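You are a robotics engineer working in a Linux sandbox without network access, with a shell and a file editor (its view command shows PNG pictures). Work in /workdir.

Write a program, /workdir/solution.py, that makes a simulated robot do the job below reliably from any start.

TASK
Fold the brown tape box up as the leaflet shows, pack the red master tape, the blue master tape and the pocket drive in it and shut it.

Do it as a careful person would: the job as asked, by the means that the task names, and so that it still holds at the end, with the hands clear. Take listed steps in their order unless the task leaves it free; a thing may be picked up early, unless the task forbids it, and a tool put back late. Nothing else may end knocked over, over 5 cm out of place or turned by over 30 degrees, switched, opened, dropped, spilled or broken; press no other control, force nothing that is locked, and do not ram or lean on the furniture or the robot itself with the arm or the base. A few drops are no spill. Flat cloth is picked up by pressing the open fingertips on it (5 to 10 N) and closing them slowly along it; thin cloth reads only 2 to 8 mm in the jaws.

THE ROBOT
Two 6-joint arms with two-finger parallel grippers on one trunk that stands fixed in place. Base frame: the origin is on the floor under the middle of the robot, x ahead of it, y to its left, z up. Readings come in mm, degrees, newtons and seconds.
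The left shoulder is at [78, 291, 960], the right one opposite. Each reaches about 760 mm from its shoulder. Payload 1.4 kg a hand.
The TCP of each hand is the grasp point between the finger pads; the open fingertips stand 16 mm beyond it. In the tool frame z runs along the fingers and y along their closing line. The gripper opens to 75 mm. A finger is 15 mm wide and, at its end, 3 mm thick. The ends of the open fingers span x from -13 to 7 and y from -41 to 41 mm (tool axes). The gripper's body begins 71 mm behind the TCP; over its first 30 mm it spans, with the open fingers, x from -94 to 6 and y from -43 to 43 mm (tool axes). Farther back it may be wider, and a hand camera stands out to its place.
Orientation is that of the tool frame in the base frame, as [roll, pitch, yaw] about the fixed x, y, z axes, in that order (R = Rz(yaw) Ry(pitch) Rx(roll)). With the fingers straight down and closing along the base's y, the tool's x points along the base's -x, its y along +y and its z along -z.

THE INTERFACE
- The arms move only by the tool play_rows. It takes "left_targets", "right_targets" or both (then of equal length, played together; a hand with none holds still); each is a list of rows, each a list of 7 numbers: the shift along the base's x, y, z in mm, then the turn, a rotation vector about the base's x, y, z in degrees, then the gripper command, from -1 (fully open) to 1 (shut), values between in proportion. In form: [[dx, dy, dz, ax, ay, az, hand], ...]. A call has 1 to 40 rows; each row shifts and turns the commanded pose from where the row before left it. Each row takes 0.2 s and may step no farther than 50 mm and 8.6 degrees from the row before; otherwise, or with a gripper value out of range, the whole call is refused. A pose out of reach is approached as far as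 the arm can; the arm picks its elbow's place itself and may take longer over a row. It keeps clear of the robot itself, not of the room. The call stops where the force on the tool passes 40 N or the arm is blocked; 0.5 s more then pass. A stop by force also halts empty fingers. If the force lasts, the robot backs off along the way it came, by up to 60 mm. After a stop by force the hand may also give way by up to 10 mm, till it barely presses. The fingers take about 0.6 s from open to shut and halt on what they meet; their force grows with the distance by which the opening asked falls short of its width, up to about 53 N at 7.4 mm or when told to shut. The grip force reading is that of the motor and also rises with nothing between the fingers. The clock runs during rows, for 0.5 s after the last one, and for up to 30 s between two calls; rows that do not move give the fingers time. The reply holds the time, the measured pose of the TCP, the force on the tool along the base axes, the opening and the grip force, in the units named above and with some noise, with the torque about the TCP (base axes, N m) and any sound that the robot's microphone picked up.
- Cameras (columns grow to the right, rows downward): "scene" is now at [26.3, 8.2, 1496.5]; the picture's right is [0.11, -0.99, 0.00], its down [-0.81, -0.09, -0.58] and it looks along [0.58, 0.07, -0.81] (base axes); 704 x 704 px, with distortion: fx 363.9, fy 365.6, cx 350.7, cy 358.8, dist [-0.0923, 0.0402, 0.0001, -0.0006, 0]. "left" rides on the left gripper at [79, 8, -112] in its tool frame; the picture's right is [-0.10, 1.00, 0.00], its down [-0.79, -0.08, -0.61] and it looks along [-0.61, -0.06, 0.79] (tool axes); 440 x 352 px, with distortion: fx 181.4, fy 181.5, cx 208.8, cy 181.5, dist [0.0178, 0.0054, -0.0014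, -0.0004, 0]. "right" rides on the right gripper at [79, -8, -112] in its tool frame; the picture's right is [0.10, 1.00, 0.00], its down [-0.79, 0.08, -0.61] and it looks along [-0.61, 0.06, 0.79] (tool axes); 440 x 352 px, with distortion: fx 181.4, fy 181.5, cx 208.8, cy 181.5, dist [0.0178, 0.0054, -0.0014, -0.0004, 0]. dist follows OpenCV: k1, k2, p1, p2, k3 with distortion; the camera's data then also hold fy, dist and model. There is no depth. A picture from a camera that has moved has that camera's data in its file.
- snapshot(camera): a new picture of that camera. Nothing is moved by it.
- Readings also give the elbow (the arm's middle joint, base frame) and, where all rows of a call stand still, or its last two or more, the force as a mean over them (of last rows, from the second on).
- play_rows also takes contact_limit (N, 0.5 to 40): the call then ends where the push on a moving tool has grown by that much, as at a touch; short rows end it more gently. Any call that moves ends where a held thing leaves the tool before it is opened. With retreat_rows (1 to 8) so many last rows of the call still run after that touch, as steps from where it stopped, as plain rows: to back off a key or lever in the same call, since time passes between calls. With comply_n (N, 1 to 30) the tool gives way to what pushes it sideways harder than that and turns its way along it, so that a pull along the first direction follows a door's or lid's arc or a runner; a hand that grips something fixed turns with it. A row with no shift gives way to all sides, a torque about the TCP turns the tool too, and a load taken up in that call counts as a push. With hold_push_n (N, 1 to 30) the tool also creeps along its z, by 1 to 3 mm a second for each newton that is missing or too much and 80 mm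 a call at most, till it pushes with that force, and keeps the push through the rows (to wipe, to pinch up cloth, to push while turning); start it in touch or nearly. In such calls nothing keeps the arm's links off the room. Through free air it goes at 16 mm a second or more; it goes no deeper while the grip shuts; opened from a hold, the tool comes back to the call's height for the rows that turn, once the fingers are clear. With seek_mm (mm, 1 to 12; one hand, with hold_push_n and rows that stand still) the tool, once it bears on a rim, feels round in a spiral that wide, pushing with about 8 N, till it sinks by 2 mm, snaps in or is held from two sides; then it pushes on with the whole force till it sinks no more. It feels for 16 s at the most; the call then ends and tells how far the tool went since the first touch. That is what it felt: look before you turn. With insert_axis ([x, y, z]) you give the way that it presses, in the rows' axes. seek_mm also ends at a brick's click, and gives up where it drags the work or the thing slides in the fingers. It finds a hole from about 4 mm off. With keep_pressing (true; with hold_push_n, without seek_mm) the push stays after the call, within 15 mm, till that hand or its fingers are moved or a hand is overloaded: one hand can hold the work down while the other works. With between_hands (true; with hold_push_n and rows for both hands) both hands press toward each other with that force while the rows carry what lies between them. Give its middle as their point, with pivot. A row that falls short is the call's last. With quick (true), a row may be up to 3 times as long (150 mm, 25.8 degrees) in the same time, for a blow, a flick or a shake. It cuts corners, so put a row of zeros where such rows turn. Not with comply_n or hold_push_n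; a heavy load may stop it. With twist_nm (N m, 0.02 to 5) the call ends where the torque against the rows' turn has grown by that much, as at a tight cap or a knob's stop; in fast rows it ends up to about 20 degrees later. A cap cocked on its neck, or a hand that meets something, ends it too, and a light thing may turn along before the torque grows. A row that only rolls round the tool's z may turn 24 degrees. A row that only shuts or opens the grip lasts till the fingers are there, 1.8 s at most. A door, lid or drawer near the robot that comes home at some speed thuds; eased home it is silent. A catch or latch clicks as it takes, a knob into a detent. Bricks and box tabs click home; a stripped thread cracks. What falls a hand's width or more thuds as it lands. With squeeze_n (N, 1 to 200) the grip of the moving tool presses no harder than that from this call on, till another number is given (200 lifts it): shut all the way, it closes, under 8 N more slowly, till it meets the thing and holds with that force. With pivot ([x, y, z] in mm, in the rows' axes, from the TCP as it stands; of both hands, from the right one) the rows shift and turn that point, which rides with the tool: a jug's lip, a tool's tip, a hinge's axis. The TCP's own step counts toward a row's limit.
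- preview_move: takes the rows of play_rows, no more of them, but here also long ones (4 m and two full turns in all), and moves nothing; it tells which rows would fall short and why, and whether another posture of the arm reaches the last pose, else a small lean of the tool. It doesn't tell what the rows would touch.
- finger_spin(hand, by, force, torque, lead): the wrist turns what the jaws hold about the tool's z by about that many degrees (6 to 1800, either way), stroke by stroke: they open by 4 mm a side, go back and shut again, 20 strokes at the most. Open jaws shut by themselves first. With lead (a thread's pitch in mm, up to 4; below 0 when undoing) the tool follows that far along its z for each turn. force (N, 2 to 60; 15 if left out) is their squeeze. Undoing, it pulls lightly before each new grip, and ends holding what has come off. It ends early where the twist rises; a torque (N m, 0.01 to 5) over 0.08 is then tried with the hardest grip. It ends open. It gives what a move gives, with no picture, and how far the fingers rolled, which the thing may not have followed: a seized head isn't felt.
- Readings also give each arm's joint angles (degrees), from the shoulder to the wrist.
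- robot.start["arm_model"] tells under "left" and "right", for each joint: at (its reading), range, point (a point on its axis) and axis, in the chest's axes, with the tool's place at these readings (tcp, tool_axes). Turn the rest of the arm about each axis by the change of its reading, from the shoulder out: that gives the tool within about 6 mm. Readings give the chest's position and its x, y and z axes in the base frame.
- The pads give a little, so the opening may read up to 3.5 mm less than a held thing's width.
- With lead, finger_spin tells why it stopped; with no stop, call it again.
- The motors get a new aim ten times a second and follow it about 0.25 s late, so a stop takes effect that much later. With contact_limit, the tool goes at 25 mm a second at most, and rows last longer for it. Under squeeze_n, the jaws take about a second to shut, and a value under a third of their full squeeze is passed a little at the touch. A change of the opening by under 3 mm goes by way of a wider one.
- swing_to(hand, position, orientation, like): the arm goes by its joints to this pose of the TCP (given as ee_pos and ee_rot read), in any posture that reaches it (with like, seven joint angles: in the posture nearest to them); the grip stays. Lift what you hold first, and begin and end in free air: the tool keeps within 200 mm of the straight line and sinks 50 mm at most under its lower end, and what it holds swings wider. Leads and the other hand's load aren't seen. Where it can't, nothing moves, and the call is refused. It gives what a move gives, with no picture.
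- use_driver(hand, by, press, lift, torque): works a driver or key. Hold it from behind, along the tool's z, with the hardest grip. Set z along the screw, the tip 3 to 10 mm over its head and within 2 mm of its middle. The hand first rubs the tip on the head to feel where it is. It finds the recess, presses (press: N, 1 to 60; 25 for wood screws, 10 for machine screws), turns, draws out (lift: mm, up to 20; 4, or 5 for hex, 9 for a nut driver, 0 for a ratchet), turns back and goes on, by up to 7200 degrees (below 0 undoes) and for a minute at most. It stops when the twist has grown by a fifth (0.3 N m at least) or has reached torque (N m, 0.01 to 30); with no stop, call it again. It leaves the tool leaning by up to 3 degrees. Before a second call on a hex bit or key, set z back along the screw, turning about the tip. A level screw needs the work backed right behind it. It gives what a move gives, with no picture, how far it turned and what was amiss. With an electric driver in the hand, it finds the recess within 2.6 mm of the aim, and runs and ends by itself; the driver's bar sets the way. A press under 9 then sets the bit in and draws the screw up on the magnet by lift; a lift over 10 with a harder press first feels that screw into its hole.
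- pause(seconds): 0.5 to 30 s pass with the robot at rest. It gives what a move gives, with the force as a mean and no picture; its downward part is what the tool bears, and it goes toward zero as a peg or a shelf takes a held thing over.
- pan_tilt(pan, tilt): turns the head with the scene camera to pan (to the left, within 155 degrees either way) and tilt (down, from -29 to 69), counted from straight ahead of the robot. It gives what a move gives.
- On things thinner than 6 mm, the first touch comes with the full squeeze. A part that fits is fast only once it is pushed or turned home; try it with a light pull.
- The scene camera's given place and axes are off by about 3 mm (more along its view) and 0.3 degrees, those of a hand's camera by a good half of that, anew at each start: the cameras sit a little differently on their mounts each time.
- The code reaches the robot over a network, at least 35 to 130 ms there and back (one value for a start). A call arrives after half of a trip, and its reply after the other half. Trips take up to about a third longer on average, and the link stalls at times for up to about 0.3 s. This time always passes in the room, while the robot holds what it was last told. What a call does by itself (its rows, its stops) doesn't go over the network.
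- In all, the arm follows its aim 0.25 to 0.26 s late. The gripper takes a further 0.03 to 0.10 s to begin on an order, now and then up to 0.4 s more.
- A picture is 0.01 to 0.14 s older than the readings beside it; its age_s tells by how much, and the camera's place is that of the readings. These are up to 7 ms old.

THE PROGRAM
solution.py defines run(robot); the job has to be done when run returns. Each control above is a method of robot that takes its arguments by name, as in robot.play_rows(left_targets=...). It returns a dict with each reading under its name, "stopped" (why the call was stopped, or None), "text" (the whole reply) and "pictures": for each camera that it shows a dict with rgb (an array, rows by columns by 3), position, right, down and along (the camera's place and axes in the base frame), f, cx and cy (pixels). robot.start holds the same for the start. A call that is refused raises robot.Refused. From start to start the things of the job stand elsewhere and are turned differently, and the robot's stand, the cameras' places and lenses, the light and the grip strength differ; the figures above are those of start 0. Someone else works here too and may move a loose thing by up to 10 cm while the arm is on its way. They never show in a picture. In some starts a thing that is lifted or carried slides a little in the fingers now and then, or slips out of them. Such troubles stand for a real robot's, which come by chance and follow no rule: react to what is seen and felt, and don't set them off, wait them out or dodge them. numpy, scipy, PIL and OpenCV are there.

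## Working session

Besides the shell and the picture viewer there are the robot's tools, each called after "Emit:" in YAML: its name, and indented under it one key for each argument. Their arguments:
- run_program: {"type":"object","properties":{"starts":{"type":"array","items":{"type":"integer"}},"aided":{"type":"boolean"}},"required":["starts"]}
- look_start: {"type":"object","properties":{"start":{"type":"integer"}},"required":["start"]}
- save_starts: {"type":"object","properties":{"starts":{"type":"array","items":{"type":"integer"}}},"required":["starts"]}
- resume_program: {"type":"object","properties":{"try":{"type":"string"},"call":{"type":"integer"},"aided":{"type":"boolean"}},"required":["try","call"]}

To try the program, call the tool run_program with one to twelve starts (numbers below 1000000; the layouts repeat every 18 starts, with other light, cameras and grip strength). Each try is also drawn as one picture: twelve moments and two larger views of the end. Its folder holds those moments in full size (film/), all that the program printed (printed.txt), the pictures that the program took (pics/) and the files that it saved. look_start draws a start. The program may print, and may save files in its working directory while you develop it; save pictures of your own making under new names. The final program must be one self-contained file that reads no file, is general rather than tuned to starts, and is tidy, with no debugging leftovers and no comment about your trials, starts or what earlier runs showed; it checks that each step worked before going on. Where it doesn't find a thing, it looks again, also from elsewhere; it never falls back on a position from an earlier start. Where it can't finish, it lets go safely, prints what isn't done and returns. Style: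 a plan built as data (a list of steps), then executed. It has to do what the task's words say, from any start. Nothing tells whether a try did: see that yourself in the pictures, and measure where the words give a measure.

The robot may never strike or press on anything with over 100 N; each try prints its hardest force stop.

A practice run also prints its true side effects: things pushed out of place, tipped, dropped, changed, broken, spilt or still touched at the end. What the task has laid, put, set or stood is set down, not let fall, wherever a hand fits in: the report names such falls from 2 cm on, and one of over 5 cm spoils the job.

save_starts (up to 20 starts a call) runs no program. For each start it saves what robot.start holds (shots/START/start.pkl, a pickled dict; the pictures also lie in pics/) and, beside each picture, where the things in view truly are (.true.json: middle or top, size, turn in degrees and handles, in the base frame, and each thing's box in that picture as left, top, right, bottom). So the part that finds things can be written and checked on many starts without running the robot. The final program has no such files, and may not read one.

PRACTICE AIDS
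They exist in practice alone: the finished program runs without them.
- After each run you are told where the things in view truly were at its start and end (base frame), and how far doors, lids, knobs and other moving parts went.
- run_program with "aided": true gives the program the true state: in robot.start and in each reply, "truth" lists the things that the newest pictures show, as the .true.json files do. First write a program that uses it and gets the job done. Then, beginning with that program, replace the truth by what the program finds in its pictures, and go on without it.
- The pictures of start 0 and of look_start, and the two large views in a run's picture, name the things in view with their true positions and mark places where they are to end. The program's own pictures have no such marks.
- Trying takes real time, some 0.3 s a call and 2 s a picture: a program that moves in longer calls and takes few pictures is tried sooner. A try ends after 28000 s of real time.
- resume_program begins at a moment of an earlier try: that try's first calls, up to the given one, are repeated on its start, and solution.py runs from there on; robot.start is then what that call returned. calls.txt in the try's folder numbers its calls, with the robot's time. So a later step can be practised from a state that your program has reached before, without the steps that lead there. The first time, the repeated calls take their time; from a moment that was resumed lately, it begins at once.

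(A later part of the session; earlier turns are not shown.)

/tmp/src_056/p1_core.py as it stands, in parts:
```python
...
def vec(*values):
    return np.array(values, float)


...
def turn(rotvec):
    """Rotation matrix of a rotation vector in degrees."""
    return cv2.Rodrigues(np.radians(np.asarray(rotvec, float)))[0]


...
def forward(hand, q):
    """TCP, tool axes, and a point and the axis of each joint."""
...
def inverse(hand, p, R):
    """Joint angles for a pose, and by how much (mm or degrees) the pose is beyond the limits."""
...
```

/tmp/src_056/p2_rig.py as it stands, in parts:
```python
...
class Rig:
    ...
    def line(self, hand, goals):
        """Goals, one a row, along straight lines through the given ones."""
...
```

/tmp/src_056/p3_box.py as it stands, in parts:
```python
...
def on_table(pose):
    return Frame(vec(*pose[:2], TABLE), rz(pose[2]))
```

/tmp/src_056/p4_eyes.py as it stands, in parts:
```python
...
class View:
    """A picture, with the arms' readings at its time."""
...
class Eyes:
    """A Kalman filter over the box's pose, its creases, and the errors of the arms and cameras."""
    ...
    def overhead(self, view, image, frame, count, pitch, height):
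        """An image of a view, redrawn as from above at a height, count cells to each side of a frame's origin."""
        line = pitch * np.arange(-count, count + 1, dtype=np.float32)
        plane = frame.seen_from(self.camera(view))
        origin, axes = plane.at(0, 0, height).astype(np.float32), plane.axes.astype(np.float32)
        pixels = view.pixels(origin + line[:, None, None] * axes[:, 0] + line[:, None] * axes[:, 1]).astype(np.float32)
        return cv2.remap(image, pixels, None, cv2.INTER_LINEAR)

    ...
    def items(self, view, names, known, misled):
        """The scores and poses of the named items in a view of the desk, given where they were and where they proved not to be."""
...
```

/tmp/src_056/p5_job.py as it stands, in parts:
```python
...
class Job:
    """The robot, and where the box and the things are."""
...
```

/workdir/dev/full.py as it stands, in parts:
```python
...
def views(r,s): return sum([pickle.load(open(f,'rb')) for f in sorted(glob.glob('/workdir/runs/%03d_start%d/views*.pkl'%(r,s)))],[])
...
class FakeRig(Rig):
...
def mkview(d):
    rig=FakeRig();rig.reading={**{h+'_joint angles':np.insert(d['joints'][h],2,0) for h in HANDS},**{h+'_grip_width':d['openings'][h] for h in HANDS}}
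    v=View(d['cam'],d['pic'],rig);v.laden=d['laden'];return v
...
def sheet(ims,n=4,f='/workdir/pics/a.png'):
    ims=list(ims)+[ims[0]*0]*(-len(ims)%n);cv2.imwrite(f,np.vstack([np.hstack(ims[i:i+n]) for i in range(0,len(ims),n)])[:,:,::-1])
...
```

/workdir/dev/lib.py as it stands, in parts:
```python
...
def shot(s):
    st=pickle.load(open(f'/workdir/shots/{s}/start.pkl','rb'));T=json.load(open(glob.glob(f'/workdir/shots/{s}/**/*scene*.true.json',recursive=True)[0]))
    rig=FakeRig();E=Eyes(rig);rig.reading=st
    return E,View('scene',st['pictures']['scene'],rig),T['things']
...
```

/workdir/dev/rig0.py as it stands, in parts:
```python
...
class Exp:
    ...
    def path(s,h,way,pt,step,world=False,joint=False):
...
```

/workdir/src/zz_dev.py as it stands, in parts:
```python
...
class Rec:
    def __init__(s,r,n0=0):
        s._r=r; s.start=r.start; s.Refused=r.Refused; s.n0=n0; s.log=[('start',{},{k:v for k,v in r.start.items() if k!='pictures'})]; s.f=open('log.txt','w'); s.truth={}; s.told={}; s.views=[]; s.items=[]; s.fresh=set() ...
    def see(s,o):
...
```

```bash
cd /workdir; for s in 73 77 78 80 82; do echo == $s; sed -n '/shut the lid/,$p' runs/056_start$s/log.txt | cut -c1-200 | head -12; done; cat dev/full.py
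```

```text
== 73
#566 ===== shut the lid t=1095 
#570 clamp r want [  0 -94  32] is [ -2 -95  29] F [-2  0  6] w9 box(398,18,0)0/0  
#574 flap up l want [-20 222 207] is [-21 225 205] F [ 1  1 -1] w2 box(398,19,1)0/0 lid=13 fl=63 
#575 flap off l want [-20 317 147] is [-20 315 147] F [-2  0 -2] w40 box(400,20,0)-1/0 lid=-1 fl=70 
#576 under l want [-10 300  26] is [-10 297  25] F [ 0  2 -1] w0  
#577 118 l want [-10  28 189] is [-10  23 189] F [-4  1 -1] w0 lid=30 
#579 horn r want [  0 -90  54] is [  1 -88  55] F [0 1 3] w40 box(400,17,0)-1/0  
#580 160 l want [-10 -45 108] is [ -9 -48 105] F [1 0 2] w0 lid=70 
#583 swept r want [  0 -90  54] is [  0 -90  52] F [-1  1  4] w40 box(400,15,0)-1/0 BW=86 lid=74 fl=88 
#586 f[0. 0.] l want [-10 -50  96] is [ -9 -49  87] F [-2  2  2] w0 lid=80 fl=99 
#587 f[0. 2.] l want [-10 -50  96] is [ -9 -50  88] F [-1  2  1] w0  
#588 f[0. 4.] l want [-10 -50  96] is [ -9 -52  89] F [-3  1 -1] w0  
== 77
#606 ===== shut the lid t=1161 
#609 look r    0.71 0.86 s3 n297 d[ 0.9  2.2 -0.1] IW:66/96 WT:29/83
#610 clamp r want [  0 -94  32] is [ -1 -96  28] F [0 1 6] w9  
#613 look l    0.88 0.91 s2 n367 d[1.9 0.6 0.2] IW:66/98 WT:29/83
#614 flap up l want [-20 222 207] is [-24 226 206] F [ 1  0 -1] w2 box(395,13,1)0/0 lid=13 fl=63 
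#615 flap off l want [-20 318 147] is [-20 319 147] F [-1 -1  0] w40 box(398,15,0)-1/0 lid=-1 fl=69 
#616 under l want [-10 300  26] is [-11 299  26] F [ 2  1 -2] w0 BW=15 
#617 118 l want [-10  28 189] is [-11  25 188] F [-1  2  0] w0 BW=90 lid=30 
#619 horn r want [  0 -90  54] is [ -1 -90  52] F [1 1 2] w40 box(398,11,0)-1/0  
#620 160 l want [-10 -45 108] is [-11 -48 106] F [-2  1  1] w0 lid=70 
#623 swept r want [  0 -90  54] is [ -1 -93  50] F [0 1 3] w40 box(398,9,0)-1/0 BW=86 lid=74 fl=87 
#626 f[0. 0.] l want [-10 -50  96] is [-11 -48  94] F [0 4 7] w0 lid=79 fl=95 
== 78
#597 ===== shut the lid t=1170 
#601 clamp r want [  0 -94  32] is [  1 -97  29] F [1 2 7] w9 IW=100 
#605 flap up l want [-20 222 208] is [-23 228 205] F [3 0 0] w2 box(425,16,1)1/0 lid=13 fl=63 
#606 flap off l want [-20 320 147] is [-20 322 148] F [-2  0 -1] w40 box(427,18,0)-1/0 lid=-1 fl=66 
#607 under l want [-10 300  26] is [-10 302  26] F [ 2  2 -1] w0  
#608 118 l want [-10  28 189] is [-10  27 190] F [-2  2  0] w0 box(427,18,1)-1/0 lid=29 
#610 horn r want [  0 -90  54] is [  1 -91  53] F [0 1 3] w40 box(427,15,0)-1/0  
#611 160 l want [-10 -45 108] is [-11 -45 106] F [0 1 1] w0 lid=70 
#614 swept r want [  0 -90  54] is [  1 -92  52] F [0 1 4] w40 box(427,14,0)-1/0 BW=86 lid=74 fl=85 
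#617 f[0. 0.] l want [-10 -50  96] is [-11 -42 104] F [-1  5 10] w0  
#618 f[ 0. -3.] l want [-10 -50  96] is [-10 -40 104] F [ 0  3 12] w0 fl=86 
#619 f[ 0. -6.] l want [-10 -50  96] is [-11 -35  72] F [0 0 2] w0 BW=87 IW=98 lid=86 fl=97 
== 80
#664 ===== shut the lid t=1258 
#668 clamp r want [  0 -94  32] is [  1 -96  28] F [1 1 7] w9 IW=100 
#672 flap up l want [-20 222 207] is [-22 226 204] F [ 2  0 -1] w2 box(404,12,1)0/0 lid=13 fl=64 
#673 flap off l want [-20 318 147] is [-17 317 144] F [ 0  0 -1] w40 box(406,13,0)-1/0 lid=-1 fl=68 
#674 under l want [-10 300  26] is [ -9 298  24] F [ 2  3 -1] w0 BW=15 
#675 118 l want [-10  28 189] is [ -9  25 186] F [-3  1 -1] w0 box(406,12,0)-1/0 BW=90 lid=30 
#677 horn r want [  0 -90  54] is [ -1 -91  52] F [1 1 2] w40 box(405,8,0)-1/0  
#678 160 l want [-10 -45 108] is [-10 -46 106] F [1 1 3] w0 lid=70 nW=89 
#681 swept r want [  0 -90  54] is [ -2 -95  51] F [0 1 3] w40 box(405,6,0)-1/0 BW=85 lid=74 fl=87 
#684 f[0. 0.] l want [-10 -50  96] is [-10 -49  91] F [0 1 3] w0 box(405,4,0)-1/0 IW=98 lid=80 fl=97 
#685 f[0. 1.] l want [-10 -53  83] is [-10 -50  68] F [0 2 3] w0 BW=87 lid=88 fl=101 
#686 f[0. 5.] l want [-10 -53  83] is [-10 -52  70] F [-2  1  0] w0  
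== 82
#631 ===== shut the lid t=1116 
#634 look r    0.75 0.84 s3 n313 d[ 0.7 -3.5 -0.5] IW:64/97 WT:26/82
#635 clamp r want [  0 -94  32] is [ -1 -96  27] F [-2 -1  6] w9  
#638 look l    0.84 0.86 s2 n319 d[ 2.2 -6.2 -0.9] IW:64/98 WT:25/82
#639 flap up l want [-20 222 207] is [-21 223 204] F [-1  3  0] w2 box(394,18,0)-1/0 lid=14 fl=65 
#640 flap off l want [-20 317 147] is [-18 317 145] F [-3 -1  0] w40 box(395,18,0)-1/0 lid=-1 fl=68 
#641 under l want [-10 300  26] is [-11 301  23] F [ 1  1 -1] w0  ['the left forearm leant on something, up to 16 N']
#642 118 l want [-10  28 189] is [-10  26 186] F [-3  2  0] w0 lid=29 
#644 horn r want [  0 -90  54] is [  1 -92  51] F [0 1 2] w40 box(395,16,0)-1/0  
#645 160 l want [-10 -45 108] is [-10 -46 103] F [1 1 1] w0 lid=70 
#648 swept r want [  0 -90  54] is [  0 -95  49] F [-1  1  3] w40 box(394,14,0)-1/0 BW=85 lid=74 fl=88 
#651 f[0. 0.] l want [-10 -50  96] is [-11 -46  90] F [1 1 3] w0 lid=79 fl=96 
import pickle,glob,sys,types
for f in sorted(glob.glob('/workdir/src/p[0-9]*.py')): exec(compile(open(f).read(),f,'exec'))
np.set_printoptions(suppress=True,precision=1,linewidth=220)
def views(r,s): return sum([pickle.load(open(f,'rb')) for f in sorted(glob.glob('/workdir/runs/%03d_start%d/views*.pkl'%(r,s)))],[])
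def mkjob(state=None,edge=250):
    st=pickle.load(open('/workdir/shots/0/start.pkl','rb'));j=Job(types.SimpleNamespace(start=st));j.desk_edge=edge
    if state is not None: j.eyes.state[:]=state
    return j
def say(*a): pass
class FakeRig(Rig):
    def __init__(s): s.errors={}
    def laden(s,h): return False
def mkview(d):
    rig=FakeRig();rig.reading={**{h+'_joint angles':np.insert(d['joints'][h],2,0) for h in HANDS},**{h+'_grip_width':d['openings'][h] for h in HANDS}}
    v=View(d['cam'],d['pic'],rig);v.laden=d['laden'];return v
def truepose(d): c,y=d['truth'][''];return vec(*c[:2],y)
def flatish(d): return d['truth'][''][0][2]<754
def trueangles(d): return np.array([d['truth'].get(n,0) for n in CREASES],float)
def reference(V,rounds=2):
    E=Eyes(FakeRig());vs=[(d,mkview(d)) for d in V if 'found' in d and flatish(d)];P0=E.covariance.copy()
    for r in range(rounds):
        E.covariance=P0*(1 if r==0 else .3);ok=0
        for d,v in vs:
            if r==0 and not ok: E.state[17:]=vs[4][0]['state'][17:]
            for i,(a,s) in enumerate(zip(truepose(d),(.6,.6,.35))): E.expect(i,a,s)
            for n,a in zip(CREASES,trueangles(d)): E.folded(n,a,.7)
            ok+=E.fit(v)
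    return E,ok,len(vs)
def relerr(d,ref,hand,state=None):
    state=d['state'] if state is None else state;q=d['joints'][hand]
    f=lambda s,p:(lambda t,R:on_table(p).local(t+R@TIP))(*true_pose(hand,q,s[ARM[hand]]))
    return f(state,state[:3])-f(ref,truepose(d))
def sheet(ims,n=4,f='/workdir/pics/a.png'):
    ims=list(ims)+[ims[0]*0]*(-len(ims)%n);cv2.imwrite(f,np.vstack([np.hstack(ims[i:i+n]) for i in range(0,len(ims),n)])[:,:,::-1])
def show(v,k=1.4,g=.7): return cv2.resize(((v.rgb/255.)**g*255).astype('uint8'),None,fx=k,fy=k,interpolation=cv2.INTER_CUBIC)
def crop(v,im,k): 
    if v.camera!='scene': return im[::-1,::-1].copy()
    h,w=round(352*k),round(440*k);return im[int(230*k):int(230*k)+h,int(60*k):int(60*k)+w].copy()
def draw(E,v,k=1.2,angles=None):
    im=show(v,k);o=E.outline(v,angles)
    for u,s,i in zip(o.at,o.support(),o.inner): cv2.circle(im,tuple(((u+.5)*k-.5).round().astype(int)),1,((0,255,0),(0,120,255))[int(i)] if s>.5 else (255,0,0),-1)
    return crop(v,im,k)
def attruth(d,ref):
    E=Eyes(FakeRig());E.state[:]=ref;E.state[:3]=truepose(d);E.state[ANGLES]=trueangles(d);return E
def getref(r,s):
    import os;f='/workdir/runs/%03d_start%d/ref.pkl'%(r,s)
    if not os.path.exists(f): pickle.dump(reference([d for d in views(r,s) if 'found' in d][:70])[0].state,open(f,'wb'))
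    return pickle.load(open(f,'rb'))
```

```bash
cd /workdir; python3 dev/calls.py 056 85:503-512 82:640-642; python3 - <<'E'
import pickle
L=pickle.load(open('runs/056_start85/log.pkl','rb'))
for n in (504,510,527): print(L[n][2]['text'])
L=pickle.load(open('runs/056_start82/log.pkl','rb'))
print(L[641][2]['text'])
E
cat shots/13/pics/000_scene.true.json | python3 -c "
import json,sys
for t in json.load(sys.stdin)['things']:
    if 'box ' not in t['name']: print({k:v for k,v in t.items() if k!='box'})"; ls runs/056_start85 runs/056_start85/film
```

```text
85 #503 l 14/14  tip [-23 318 147] q [-3 22 93 65 92 -8] ord-q [ 0  1 -2  1  0  0] lag [ 4 -1  3] F [ 0  0 -1] w40
85 #504 l 12/17  the arm was blocked;  tip [  7 346  91] q [-24  54  69  84  50 -45] ord-q [-8 13 -4  1 -5 -5] lag [-19  34 -61] F [2 0 0] w0
85 #505 r 12/12  tip [  0 -82  96] q [32 43 71 66 91 35] ord-q [ 0 -1  0  0  0  0] lag [0 1 5] F [ 0  0 -1] w26
85 #510 l 6/13 the arm was blocked; t tip [-53 365 160] q [-26  28  88  79  62 -41] ord-q [ -4 -17  11   0  12   1] lag [-64  27  36] F [-1 -1 -1] w43
85 #510 r 6/13 the arm was blocked; t tip [ -55 -186  162] q [22 19 94 68 91 25] ord-q [ -9 -13  12   2   0 -10] lag [-41 -67  18] F [-1  0 -2] w48
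82 #640 l 14/14  tip [-18 317 145] q [-6 18 98 59 89 -4] ord-q [ 0 -1  0  0  0  0] lag [-1  0  5] F [-3 -1  0] w40
82 #641 l 17/17  tip [-11 301  23] q [-27  61  84  71  39 -43] ord-q [ 0 -1  1  0 -1  0] lag [ 2 -3  5] F [ 1  1 -1] w0
82 #642 l 22/22  tip [-10  26 186] q [25 22 89 50 62 31] ord-q [ 0  0 -1  0  0  0] lag [ 1 -3  1] F [-3  2  0] w0
time: 992.1
left_ee_pos: [407.5, 365.6, 849.5]
left_ee_rot: [-133.6, 5.0, 171.2]
left_contact_force: [1.8, 0.4, 0.2]
left_torque: [-0.06, 0.04, 0.0]
left_grip_width: 0.0
left_grasp_force: 38.4
left_joint angles: [-24.2, 53.6, 0.0, 69.3, 83.6, 50.2, -44.9]
left_elbow: [270.5, 396.8, 1116.7]
right_ee_pos: [397.0, -74.3, 797.7]
right_ee_rot: [-179.0, -0.2, 176.9]
right_contact_force: [0.4, 0.9, 0.5]
right_torque: [0.02, 0.0, 0.06]
right_grip_width: 9.1
right_grasp_force: 27.6
right_joint angles: [30.6, 47.2, 0.0, 80.3, 53.2, 90.8, 33.8]
right_elbow: [243.0, -193.0, 1139.8]
left joints allow a turn about the tool's z of: [70.0, -170.0]
the left forearm leant on something, up to 27 N
chest position: [0.1, -0.1, 960.0]
chest axes: [[1.0, 0.0002, 0.0], [-0.0002, 1.0, 0.0], [0.0, 0.0, 1.0]]
head pan, tilt: [-10.7, 49.5]
stops so far: 1
stopped in row 12 (left hand): the arm was blocked; the commanded pose is now the measured one
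time: 1000.2
left_ee_pos: [348.0, 384.2, 921.4]
left_ee_rot: [-149.0, 5.4, 170.4]
left_contact_force: [-1.2, -0.8, -1.1]
left_torque: [0.01, 0.02, -0.01]
left_grip_width: 43.1
left_grasp_force: 0.0
left_joint angles: [-26.2, 27.9, 0.0, 88.3, 79.2, 62.3, -41.2]
left_elbow: [190.6, 361.4, 1192.2]
right_ee_pos: [342.3, -171.6, 929.2]
right_ee_rot: [-178.4, -0.3, 177.0]
right_contact_force: [-1.4, 0.3, -1.7]
right_torque: [-0.03, 0.04, 0.05]
right_grip_width: 47.8
right_grasp_force: 0.1
right_joint angles: [21.8, 18.8, 0.0, 94.2, 67.9, 91.3, 24.8]
right_elbow: [155.7, -259.7, 1209.1]
left joints allow a turn about the tool's z of: [70.0, -170.0]
right joints allow a turn about the tool's z of: [90.0, -150.0]
the left forearm leant on something, up to 21 N
chest position: [0.1, -0.2, 960.0]
chest axes: [[1.0, -0.0001, -0.0001], [0.0001, 1.0, 0.0], [0.0001, 0.0, 1.0]]
head pan, tilt: [-10.7, 49.5]
stops so far: 2
stopped in row 6 (left hand): the arm was blocked; the commanded pose is now the measured one
time: 1039.3
left_ee_pos: [416.0, 368.9, 851.3]
left_ee_rot: [-134.6, 5.5, 171.1]
left_contact_force: [0.1, -0.9, 1.1]
left_torque: [0.01, -0.02, -0.03]
left_grip_width: 0.0
left_grasp_force: 37.7
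left_joint angles: [-23.9, 54.7, 0.0, 66.1, 84.5, 50.6, -44.3]
left_elbow: [275.1, 396.9, 1114.3]
right_ee_pos: [394.0, -76.6, 796.3]
right_ee_rot: [-177.9, -0.7, 176.7]
right_contact_force: [-2.9, 0.2, -0.1]
right_torque: [0.09, -0.16, 0.03]
right_grip_width: 8.9
right_grasp_force: 25.3
right_joint angles: [30.8, 47.5, 0.0, 80.3, 54.0, 91.3, 34.1]
right_elbow: [241.3, -190.8, 1138.3]
left joints allow a turn about the tool's z of: [70.0, -170.0]
the left forearm leant on something, up to 28 N
chest position: [0.1, -0.1, 960.0]
chest axes: [[1.0, 0.0002, 0.0], [-0.0002, 1.0, 0.0001], [0.0, -0.0001, 1.0]]
head pan, tilt: [-10.7, 49.5]
stops so far: 3
stopped in row 11 (left hand): the arm was blocked; the commanded pose is now the measured one
time: 1142.0
left_ee_pos: [375.5, 336.2, 775.1]
left_ee_rot: [-121.0, 0.2, -178.9]
left_contact_force: [1.4, 0.9, -1.4]
left_torque: [0.02, 0.06, -0.04]
left_grip_width: 0.2
left_grasp_force: 40.9
left_joint angles: [-26.7, 61.3, 0.0, 83.5, 70.8, 39.3, -43.0]
left_elbow: [285.0, 412.8, 1090.3]
right_ee_pos: [389.9, -75.8, 795.5]
right_ee_rot: [178.7, -2.0, 179.7]
right_contact_force: [-0.6, 0.7, 4.8]
right_torque: [0.06, -0.09, 0.0]
right_grip_width: 8.7
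right_grasp_force: 31.5
right_joint angles: [30.1, 46.7, 0.0, 82.3, 52.1, 87.8, 30.4]
right_elbow: [244.5, -190.8, 1143.1]
left joints allow a turn about the tool's z of: [70.0, -170.0]
the left forearm leant on something, up to 16 N
chest position: [-0.2, 0.0, 960.1]
chest axes: [[1.0, 0.0, 0.0001], [0.0, 1.0, 0.0], [-0.0001, 0.0, 1.0]]
head pan, tilt: [-6.4, 51.0]
stops so far: 3, the hardest at 40 N
{'name': 'brown tape box', 'centre': [535.0, 28.0, 752.0], 'size': [183.0, 193.0, 3.0], 'yaw': 28.0, 'tilt': 0, 'foot_top_z': [750.0, 753.0]}
{'name': 'master tape', 'centre': [396.0, -310.0, 758.0], 'size': [80.0, 58.0, 16.0], 'yaw': 153.0, 'tilt': 0, 'foot_top_z': [750.0, 766.0]}
{'name': 'master tape', 'centre': [507.0, -436.0, 758.0], 'size': [80.0, 58.0, 16.0], 'yaw': 161.0, 'tilt': 0, 'foot_top_z': [750.0, 766.0]}
{'name': 'pocket drive', 'centre': [591.0, -269.0, 758.0], 'size': [96.0, 50.0, 16.0], 'yaw': -122.0, 'tilt': 0, 'foot_top_z': [750.0, 766.0]}
runs/056_start85:
calls.txt
film
film.png
log.pkl
log.txt
pics
printed.txt
solution.py
views00.pkl
views01.pkl
views02.pkl
views03.pkl
views04.pkl
views05.pkl

runs/056_start85/film:
00_0s.png
01_70s.png
02_127s.png
03_221s.png
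04_340s.png
05_472s.png
06_584s.png
07_688s.png
08_799s.png
09_866s.png
10_940s.png
11_1046s.png
```

View /workdir/runs/056_start85/film.png

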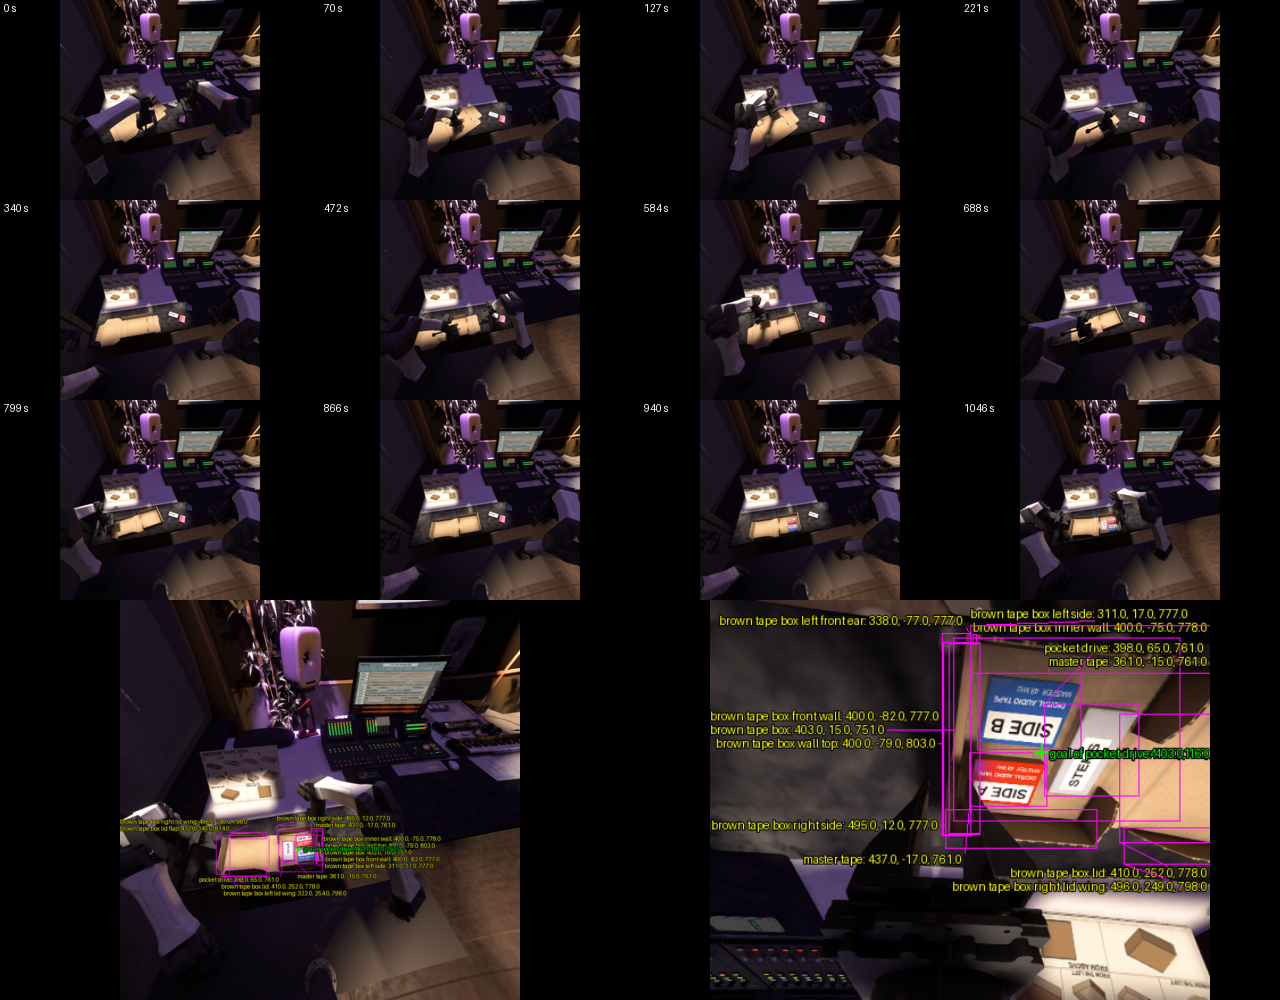

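```bash
cd /workdir; grep -l "leant" runs/0[45]*/log.txt | head -30; python3 - <<'E'
import pickle,glob,re
import numpy as np
for f in sorted(glob.glob('runs/0[345]*/log.pkl')):
    L=pickle.load(open(f,'rb'))
    for n,(name,k,o) in enumerate(L):
        for l in o.get('text','').split('\n'):
            if 'leant' in l or 'bump' in l or 'struck' in l or 'knock' in l:
                h='left' if 'left' in l else 'right'
                print(f[5:16],n,l[:70],o[h+'_ee_pos'],o[h+'_ee_rot'],np.round(o[h+'_joint angles']).astype(int))
E
```

```text
runs/056_start82/log.txt
056_start82 641 the left forearm leant on something, up to 16 N [375.5, 336.2, 775.1] [-121.0, 0.2, -178.9] [-27  61   0  84  71  39 -43]
056_start85 504 the left forearm leant on something, up to 27 N [407.5, 365.6, 849.5] [-133.6, 5.0, 171.2] [-24  54   0  69  84  50 -45]
056_start85 510 the left forearm leant on something, up to 21 N [348.0, 384.2, 921.4] [-149.0, 5.4, 170.4] [-26  28   0  88  79  62 -41]
056_start85 527 the left forearm leant on something, up to 28 N [416.0, 368.9, 851.3] [-134.6, 5.5, 171.1] [-24  55   0  66  84  51 -44]
```

```bash
cd /workdir; python3 - <<'E'
import sys;sys.path.insert(0,'dev')
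from full import *
for q in ([-24.2,53.6,69.3,83.6,50.2,-44.9],[-26.2,27.9,88.3,79.2,62.3,-41.2],[-26.7,61.3,83.5,70.8,39.3,-43]):
    t,R,at,ax=forward('left',np.array(q));print(t.round(),at[1:5].round().tolist(), (t+R@vec(79,8,-112)).round())
ims=[]
for f in ('runs/056_start85/film/11_1046s.png','runs/056_start85/film/09_866s.png'):
    im=cv2.imread(f)[:,:,::-1];print(im.shape);ims.append(cv2.resize(((im/255.)**.45*255).astype('uint8'),None,fx=900/im.shape[1],fy=900/im.shape[1],interpolation=cv2.INTER_CUBIC))
sheet(ims,2)
E
```

```text
[408. 366. 850.] [[78.0, 308.0, 960.0], [272.0, 395.0, 1117.0], [489.0, 493.0, 1034.0], [459.0, 479.0, 968.0]] [337. 464. 914.]
[348. 384. 921.] [[78.0, 309.0, 960.0], [189.0, 363.0, 1193.0], [410.0, 472.0, 1139.0], [392.0, 463.0, 1068.0]] [ 273.  462. 1005.]
[375. 336. 775.] [[78.0, 309.0, 960.0], [285.0, 413.0, 1087.0], [455.0, 499.0, 921.0], [416.0, 479.0, 861.0]] [294. 434. 826.]
(400, 640, 3)
(400, 640, 3)
```

View /workdir/pics/a.png

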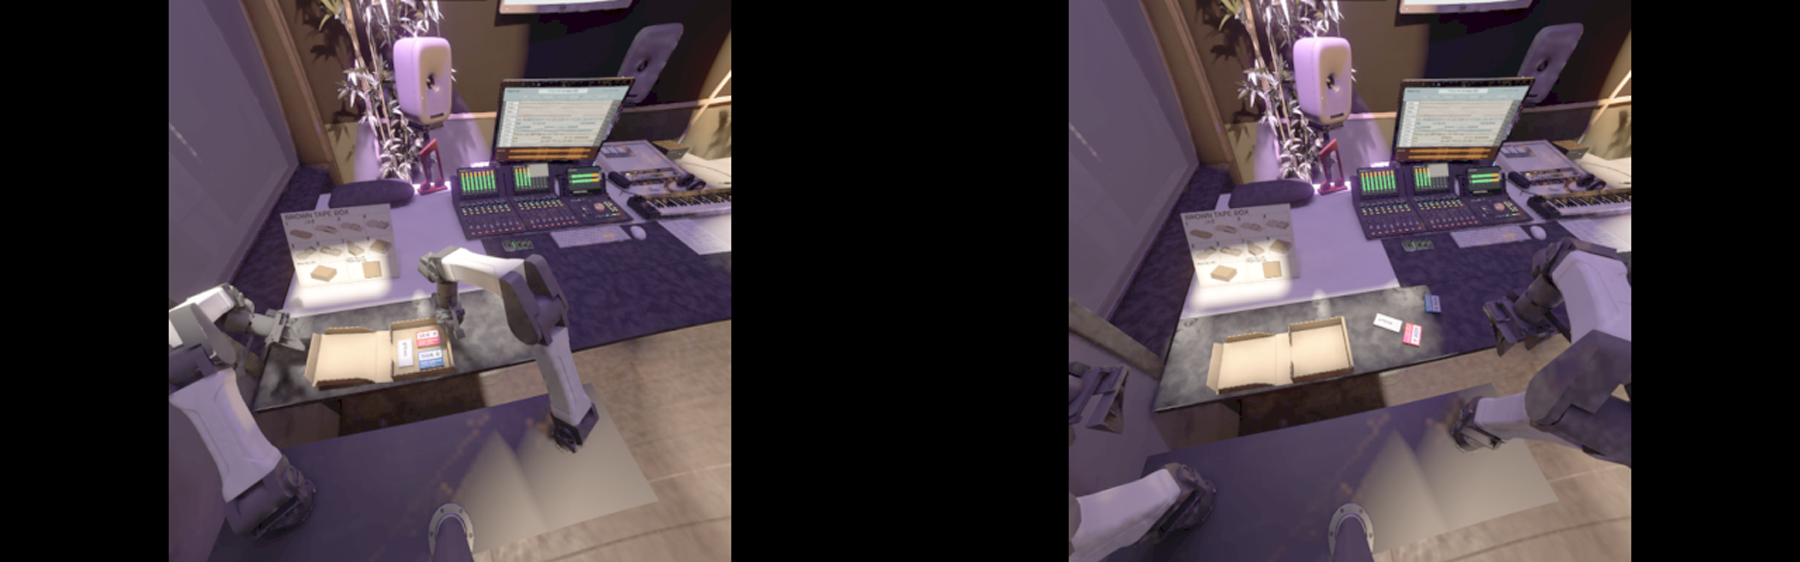

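```bash
cd /workdir; python3 - <<'E'
import sys;sys.path.insert(0,'dev')
from full import *
ims=[]
for s in range(18):
    j=types.SimpleNamespace(start=pickle.load(open(f'shots/{s}/start.pkl','rb')));job=Job(j)
    v=View('scene',j.start['pictures']['scene'],job.rig)
    im=job.eyes.overhead(v,v.rgb,on_table((500,250,0)),150,3.0,0)
    im=((np.clip(im,0,255)/255.)**.5*255).astype('uint8')[::-1,::-1].copy()
    for y in (400,500,600): cv2.line(im,(int(150-(y-250)/3),0),(int(150-(y-250)/3),12),(0,255,0),1);cv2.line(im,(int(150-(y-250)/3),288),(int(150-(y-250)/3),300),(0,255,0),1)
    cv2.putText(im,str(s),(250,20),0,.6,(255,255,0),1);ims.append(im)
sheet(ims,6)
E
```

```text
(no output)
```

View /workdir/pics/a.png

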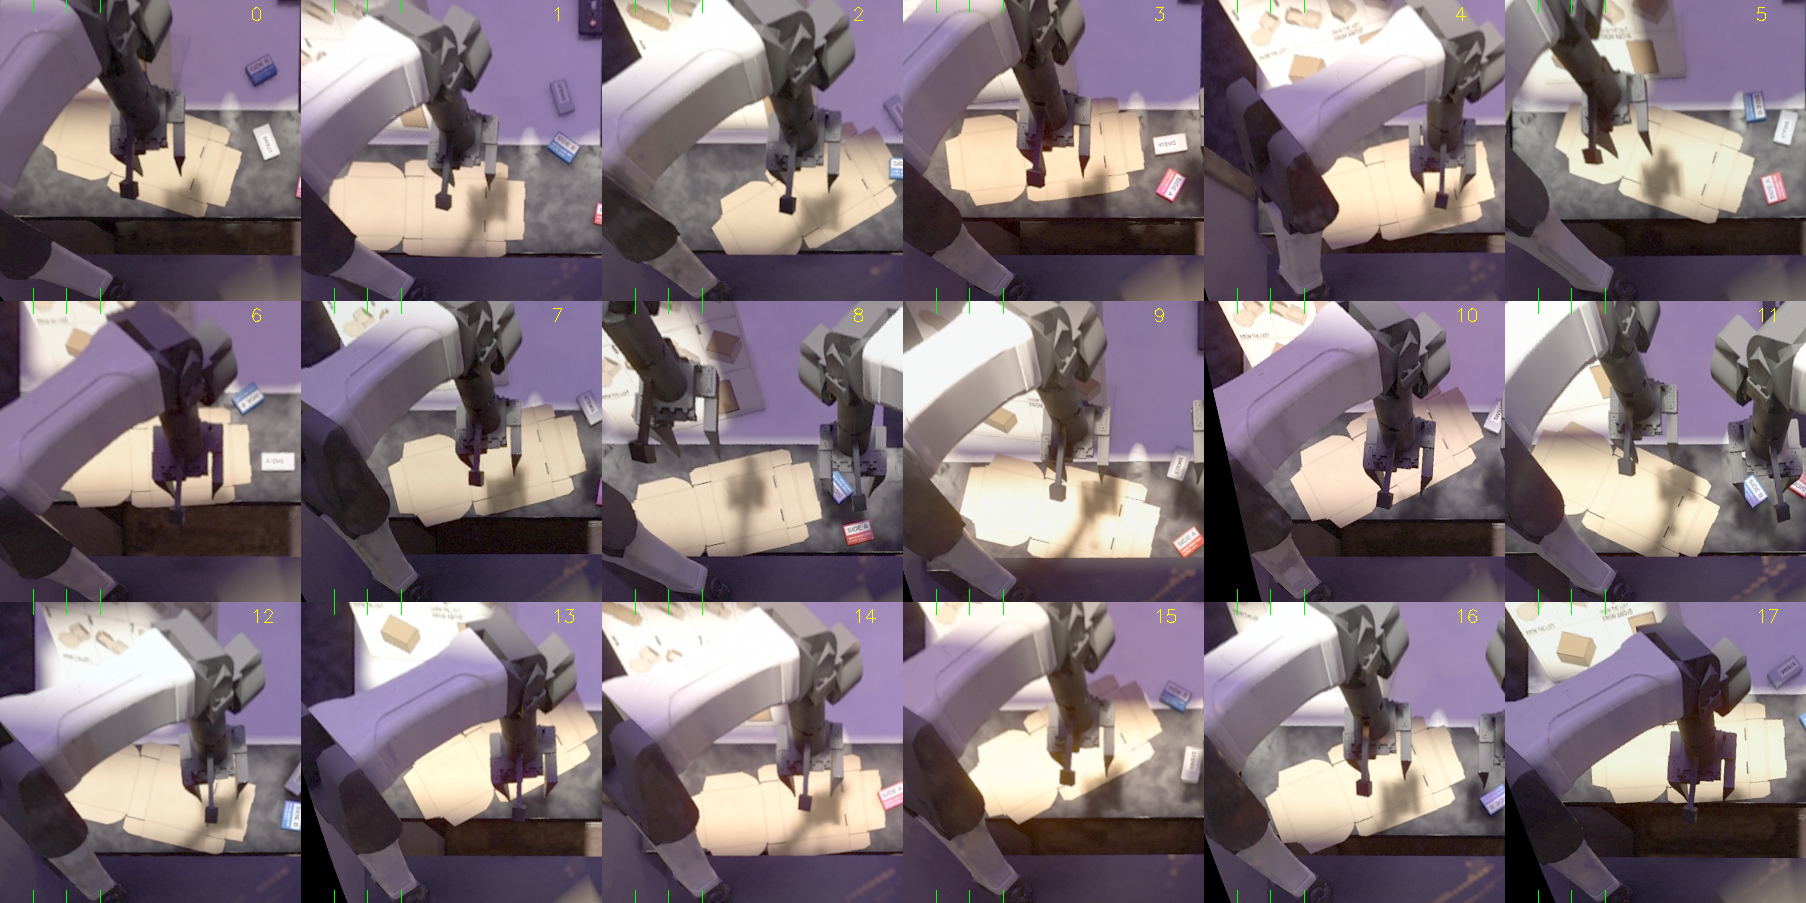

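```bash
cd /workdir; cat > dev/left.py <<'E'
import sys;sys.path.insert(0,'/workdir/dev')
from full import *
import re
r,s=int(sys.argv[1]),int(sys.argv[2])
L=pickle.load(open('runs/%03d_start%d/log.pkl'%(r,s),'rb'));jq=lambda o,h:np.array(o[h+'_joint angles'])[[0,1,3,4,5,6]]
steps=[(int(l.split()[0][1:]),l.split('=====')[1].split('t=')[0]) for l in open('runs/%03d_start%d/log.txt'%(r,s)) if '=====' in l]
best={}
P=list(forward('left',jq(L[0][2],'left'))[:2])
for n,(name,k,o) in enumerate(L):
    if name!='play_rows' and name!='swing_to': continue
    if name=='swing_to':
        if k['hand']=='left':P=[np.array(k['position']),Rotation.from_euler('xyz',k['orientation'],degrees=True).as_matrix()]
        continue
    st=[t for a,t in steps if a<n][-1]
    for row in k.get('left_targets') or []:
        P=[P[0]+row[:3],turn(row[3:6])@P[1]];q=inverse('left',*P)[0];t,R,at,_=forward('left',q)
        for nm,p in (('elbow',at[2]),('j4',at[3]),('j5',at[4]),('cam',t+R@vec(79,8,-112)),('body',max([t+R@vec(x,y,-90) for x in(-94,6) for y in (-43,43)],key=lambda p:p[1]))):
            if p[1]>best.get((st,nm),(0,0,0,0))[1]: best[st,nm]=(*p.round().astype(int),n)
    if o.get('stopped'): P=list(forward('left',jq(o,'left'))[:2])
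for _,st in steps: print(st,{nm:[int(x) for x in v] for (a,nm),v in best.items() if a==st})
E
python3 dev/left.py 56 85; python3 - <<'E'
import sys;sys.path.insert(0,'dev')
from full import *
V=views(56,85);ims=[]
d=[d for d in V if d['cam']=='scene'][-1];v=mkview(d);ims.append(cv2.resize(((v.rgb/255.)**.45*255).astype('uint8'),(704,704)))
ds=[d for d in V if d['cam']=='left' and 'found' in d]
E=Eyes(FakeRig())
ds.sort(key=lambda d:-(mkview(d).given.axes[:,2][1]+.3*mkview(d).given.axes[:,2][2]))
for d in (ds[0],ds[6]):
    v=mkview(d);ims.append(cv2.resize(((v.rgb/255.)**.45*255).astype('uint8'),(880,704)));print(v.given.origin,v.given.axes[:,2])
cv2.imwrite('pics/a.png',np.hstack(ims[:2])[:,:,::-1])
E
```

```text
 find the box and the things  {'elbow': [26, 309, 1218, 1], 'j4': [234, 441, 1252, 1], 'j5': [235, 442, 1178, 1], 'cam': [113, 451, 1122, 1], 'body': [186, 486, 1102, 1]}
 put the things aside  {'elbow': [41, 286, 1220, 24], 'j4': [241, 436, 1249, 24], 'j5': [240, 435, 1175, 24], 'cam': [115, 450, 1126, 24], 'body': [189, 482, 1101, 24]}
 fold up the far side  {'elbow': [111, 305, 1222, 45], 'j4': [243, 437, 1249, 42], 'j5': [242, 436, 1175, 42], 'cam': [118, 451, 1125, 42], 'body': [192, 483, 1100, 42]}
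 fold up the near side  {'elbow': [73, 302, 1224, 146], 'j4': [239, 436, 1251, 146], 'j5': [239, 436, 1177, 146], 'cam': [116, 453, 1126, 146], 'body': [190, 484, 1103, 146]}
 fold in the ears  {'elbow': [108, 306, 1222, 177], 'j4': [242, 438, 1248, 206], 'j5': [241, 437, 1174, 206], 'cam': [117, 454, 1124, 206], 'body': [191, 484, 1100, 206]}
 roll and lock the front wall  {'elbow': [38, 305, 1220, 255], 'j4': [242, 437, 1247, 255], 'j5': [241, 436, 1173, 255], 'cam': [116, 453, 1124, 255], 'body': [190, 484, 1100, 255]}
 fold up the far wing  {'elbow': [112, 309, 1222, 268], 'j4': [239, 436, 1249, 265], 'j5': [239, 435, 1175, 265], 'cam': [115, 453, 1124, 265], 'body': [190, 483, 1101, 265]}
 fold up the near wing  {'elbow': [46, 302, 1222, 342], 'j4': [241, 438, 1248, 339], 'j5': [240, 438, 1174, 339], 'cam': [116, 455, 1124, 339], 'body': [190, 485, 1100, 339]}
 fold up the flap  {'elbow': [229, 330, 1176, 401], 'j4': [422, 365, 1018, 401], 'j5': [422, 365, 967, 401], 'cam': [297, 358, 955, 402], 'body': [466, 411, 931, 402]}
 pack the red tape  {'elbow': [203, 314, 1193, 430], 'j4': [243, 438, 1247, 438], 'j5': [241, 437, 1173, 438], 'cam': [117, 455, 1124, 435], 'body': [191, 485, 1100, 438]}
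 pack the blue tape  {'elbow': [43, 287, 1221, 457], 'j4': [243, 438, 1247, 457], 'j5': [241, 437, 1173, 457], 'cam': [117, 455, 1124, 457], 'body': [191, 485, 1100, 457]}
 pack the pocket drive  {'elbow': [43, 287, 1221, 476], 'j4': [243, 438, 1247, 476], 'j5': [241, 437, 1173, 476], 'cam': [117, 455, 1124, 476], 'body': [191, 485, 1100, 476]}
 shut the lid  {'elbow': [282, 441, 1063, 527], 'j4': [471, 562, 948, 527], 'j5': [435, 539, 888, 527], 'cam': [313, 500, 843, 527], 'body': [388, 502, 806, 527]}
[298.7 181.5 947.7] [ 0.   0.6 -0.8]
[258.1  35.5 948.9] [ 0.6 -0.1 -0.8]
```

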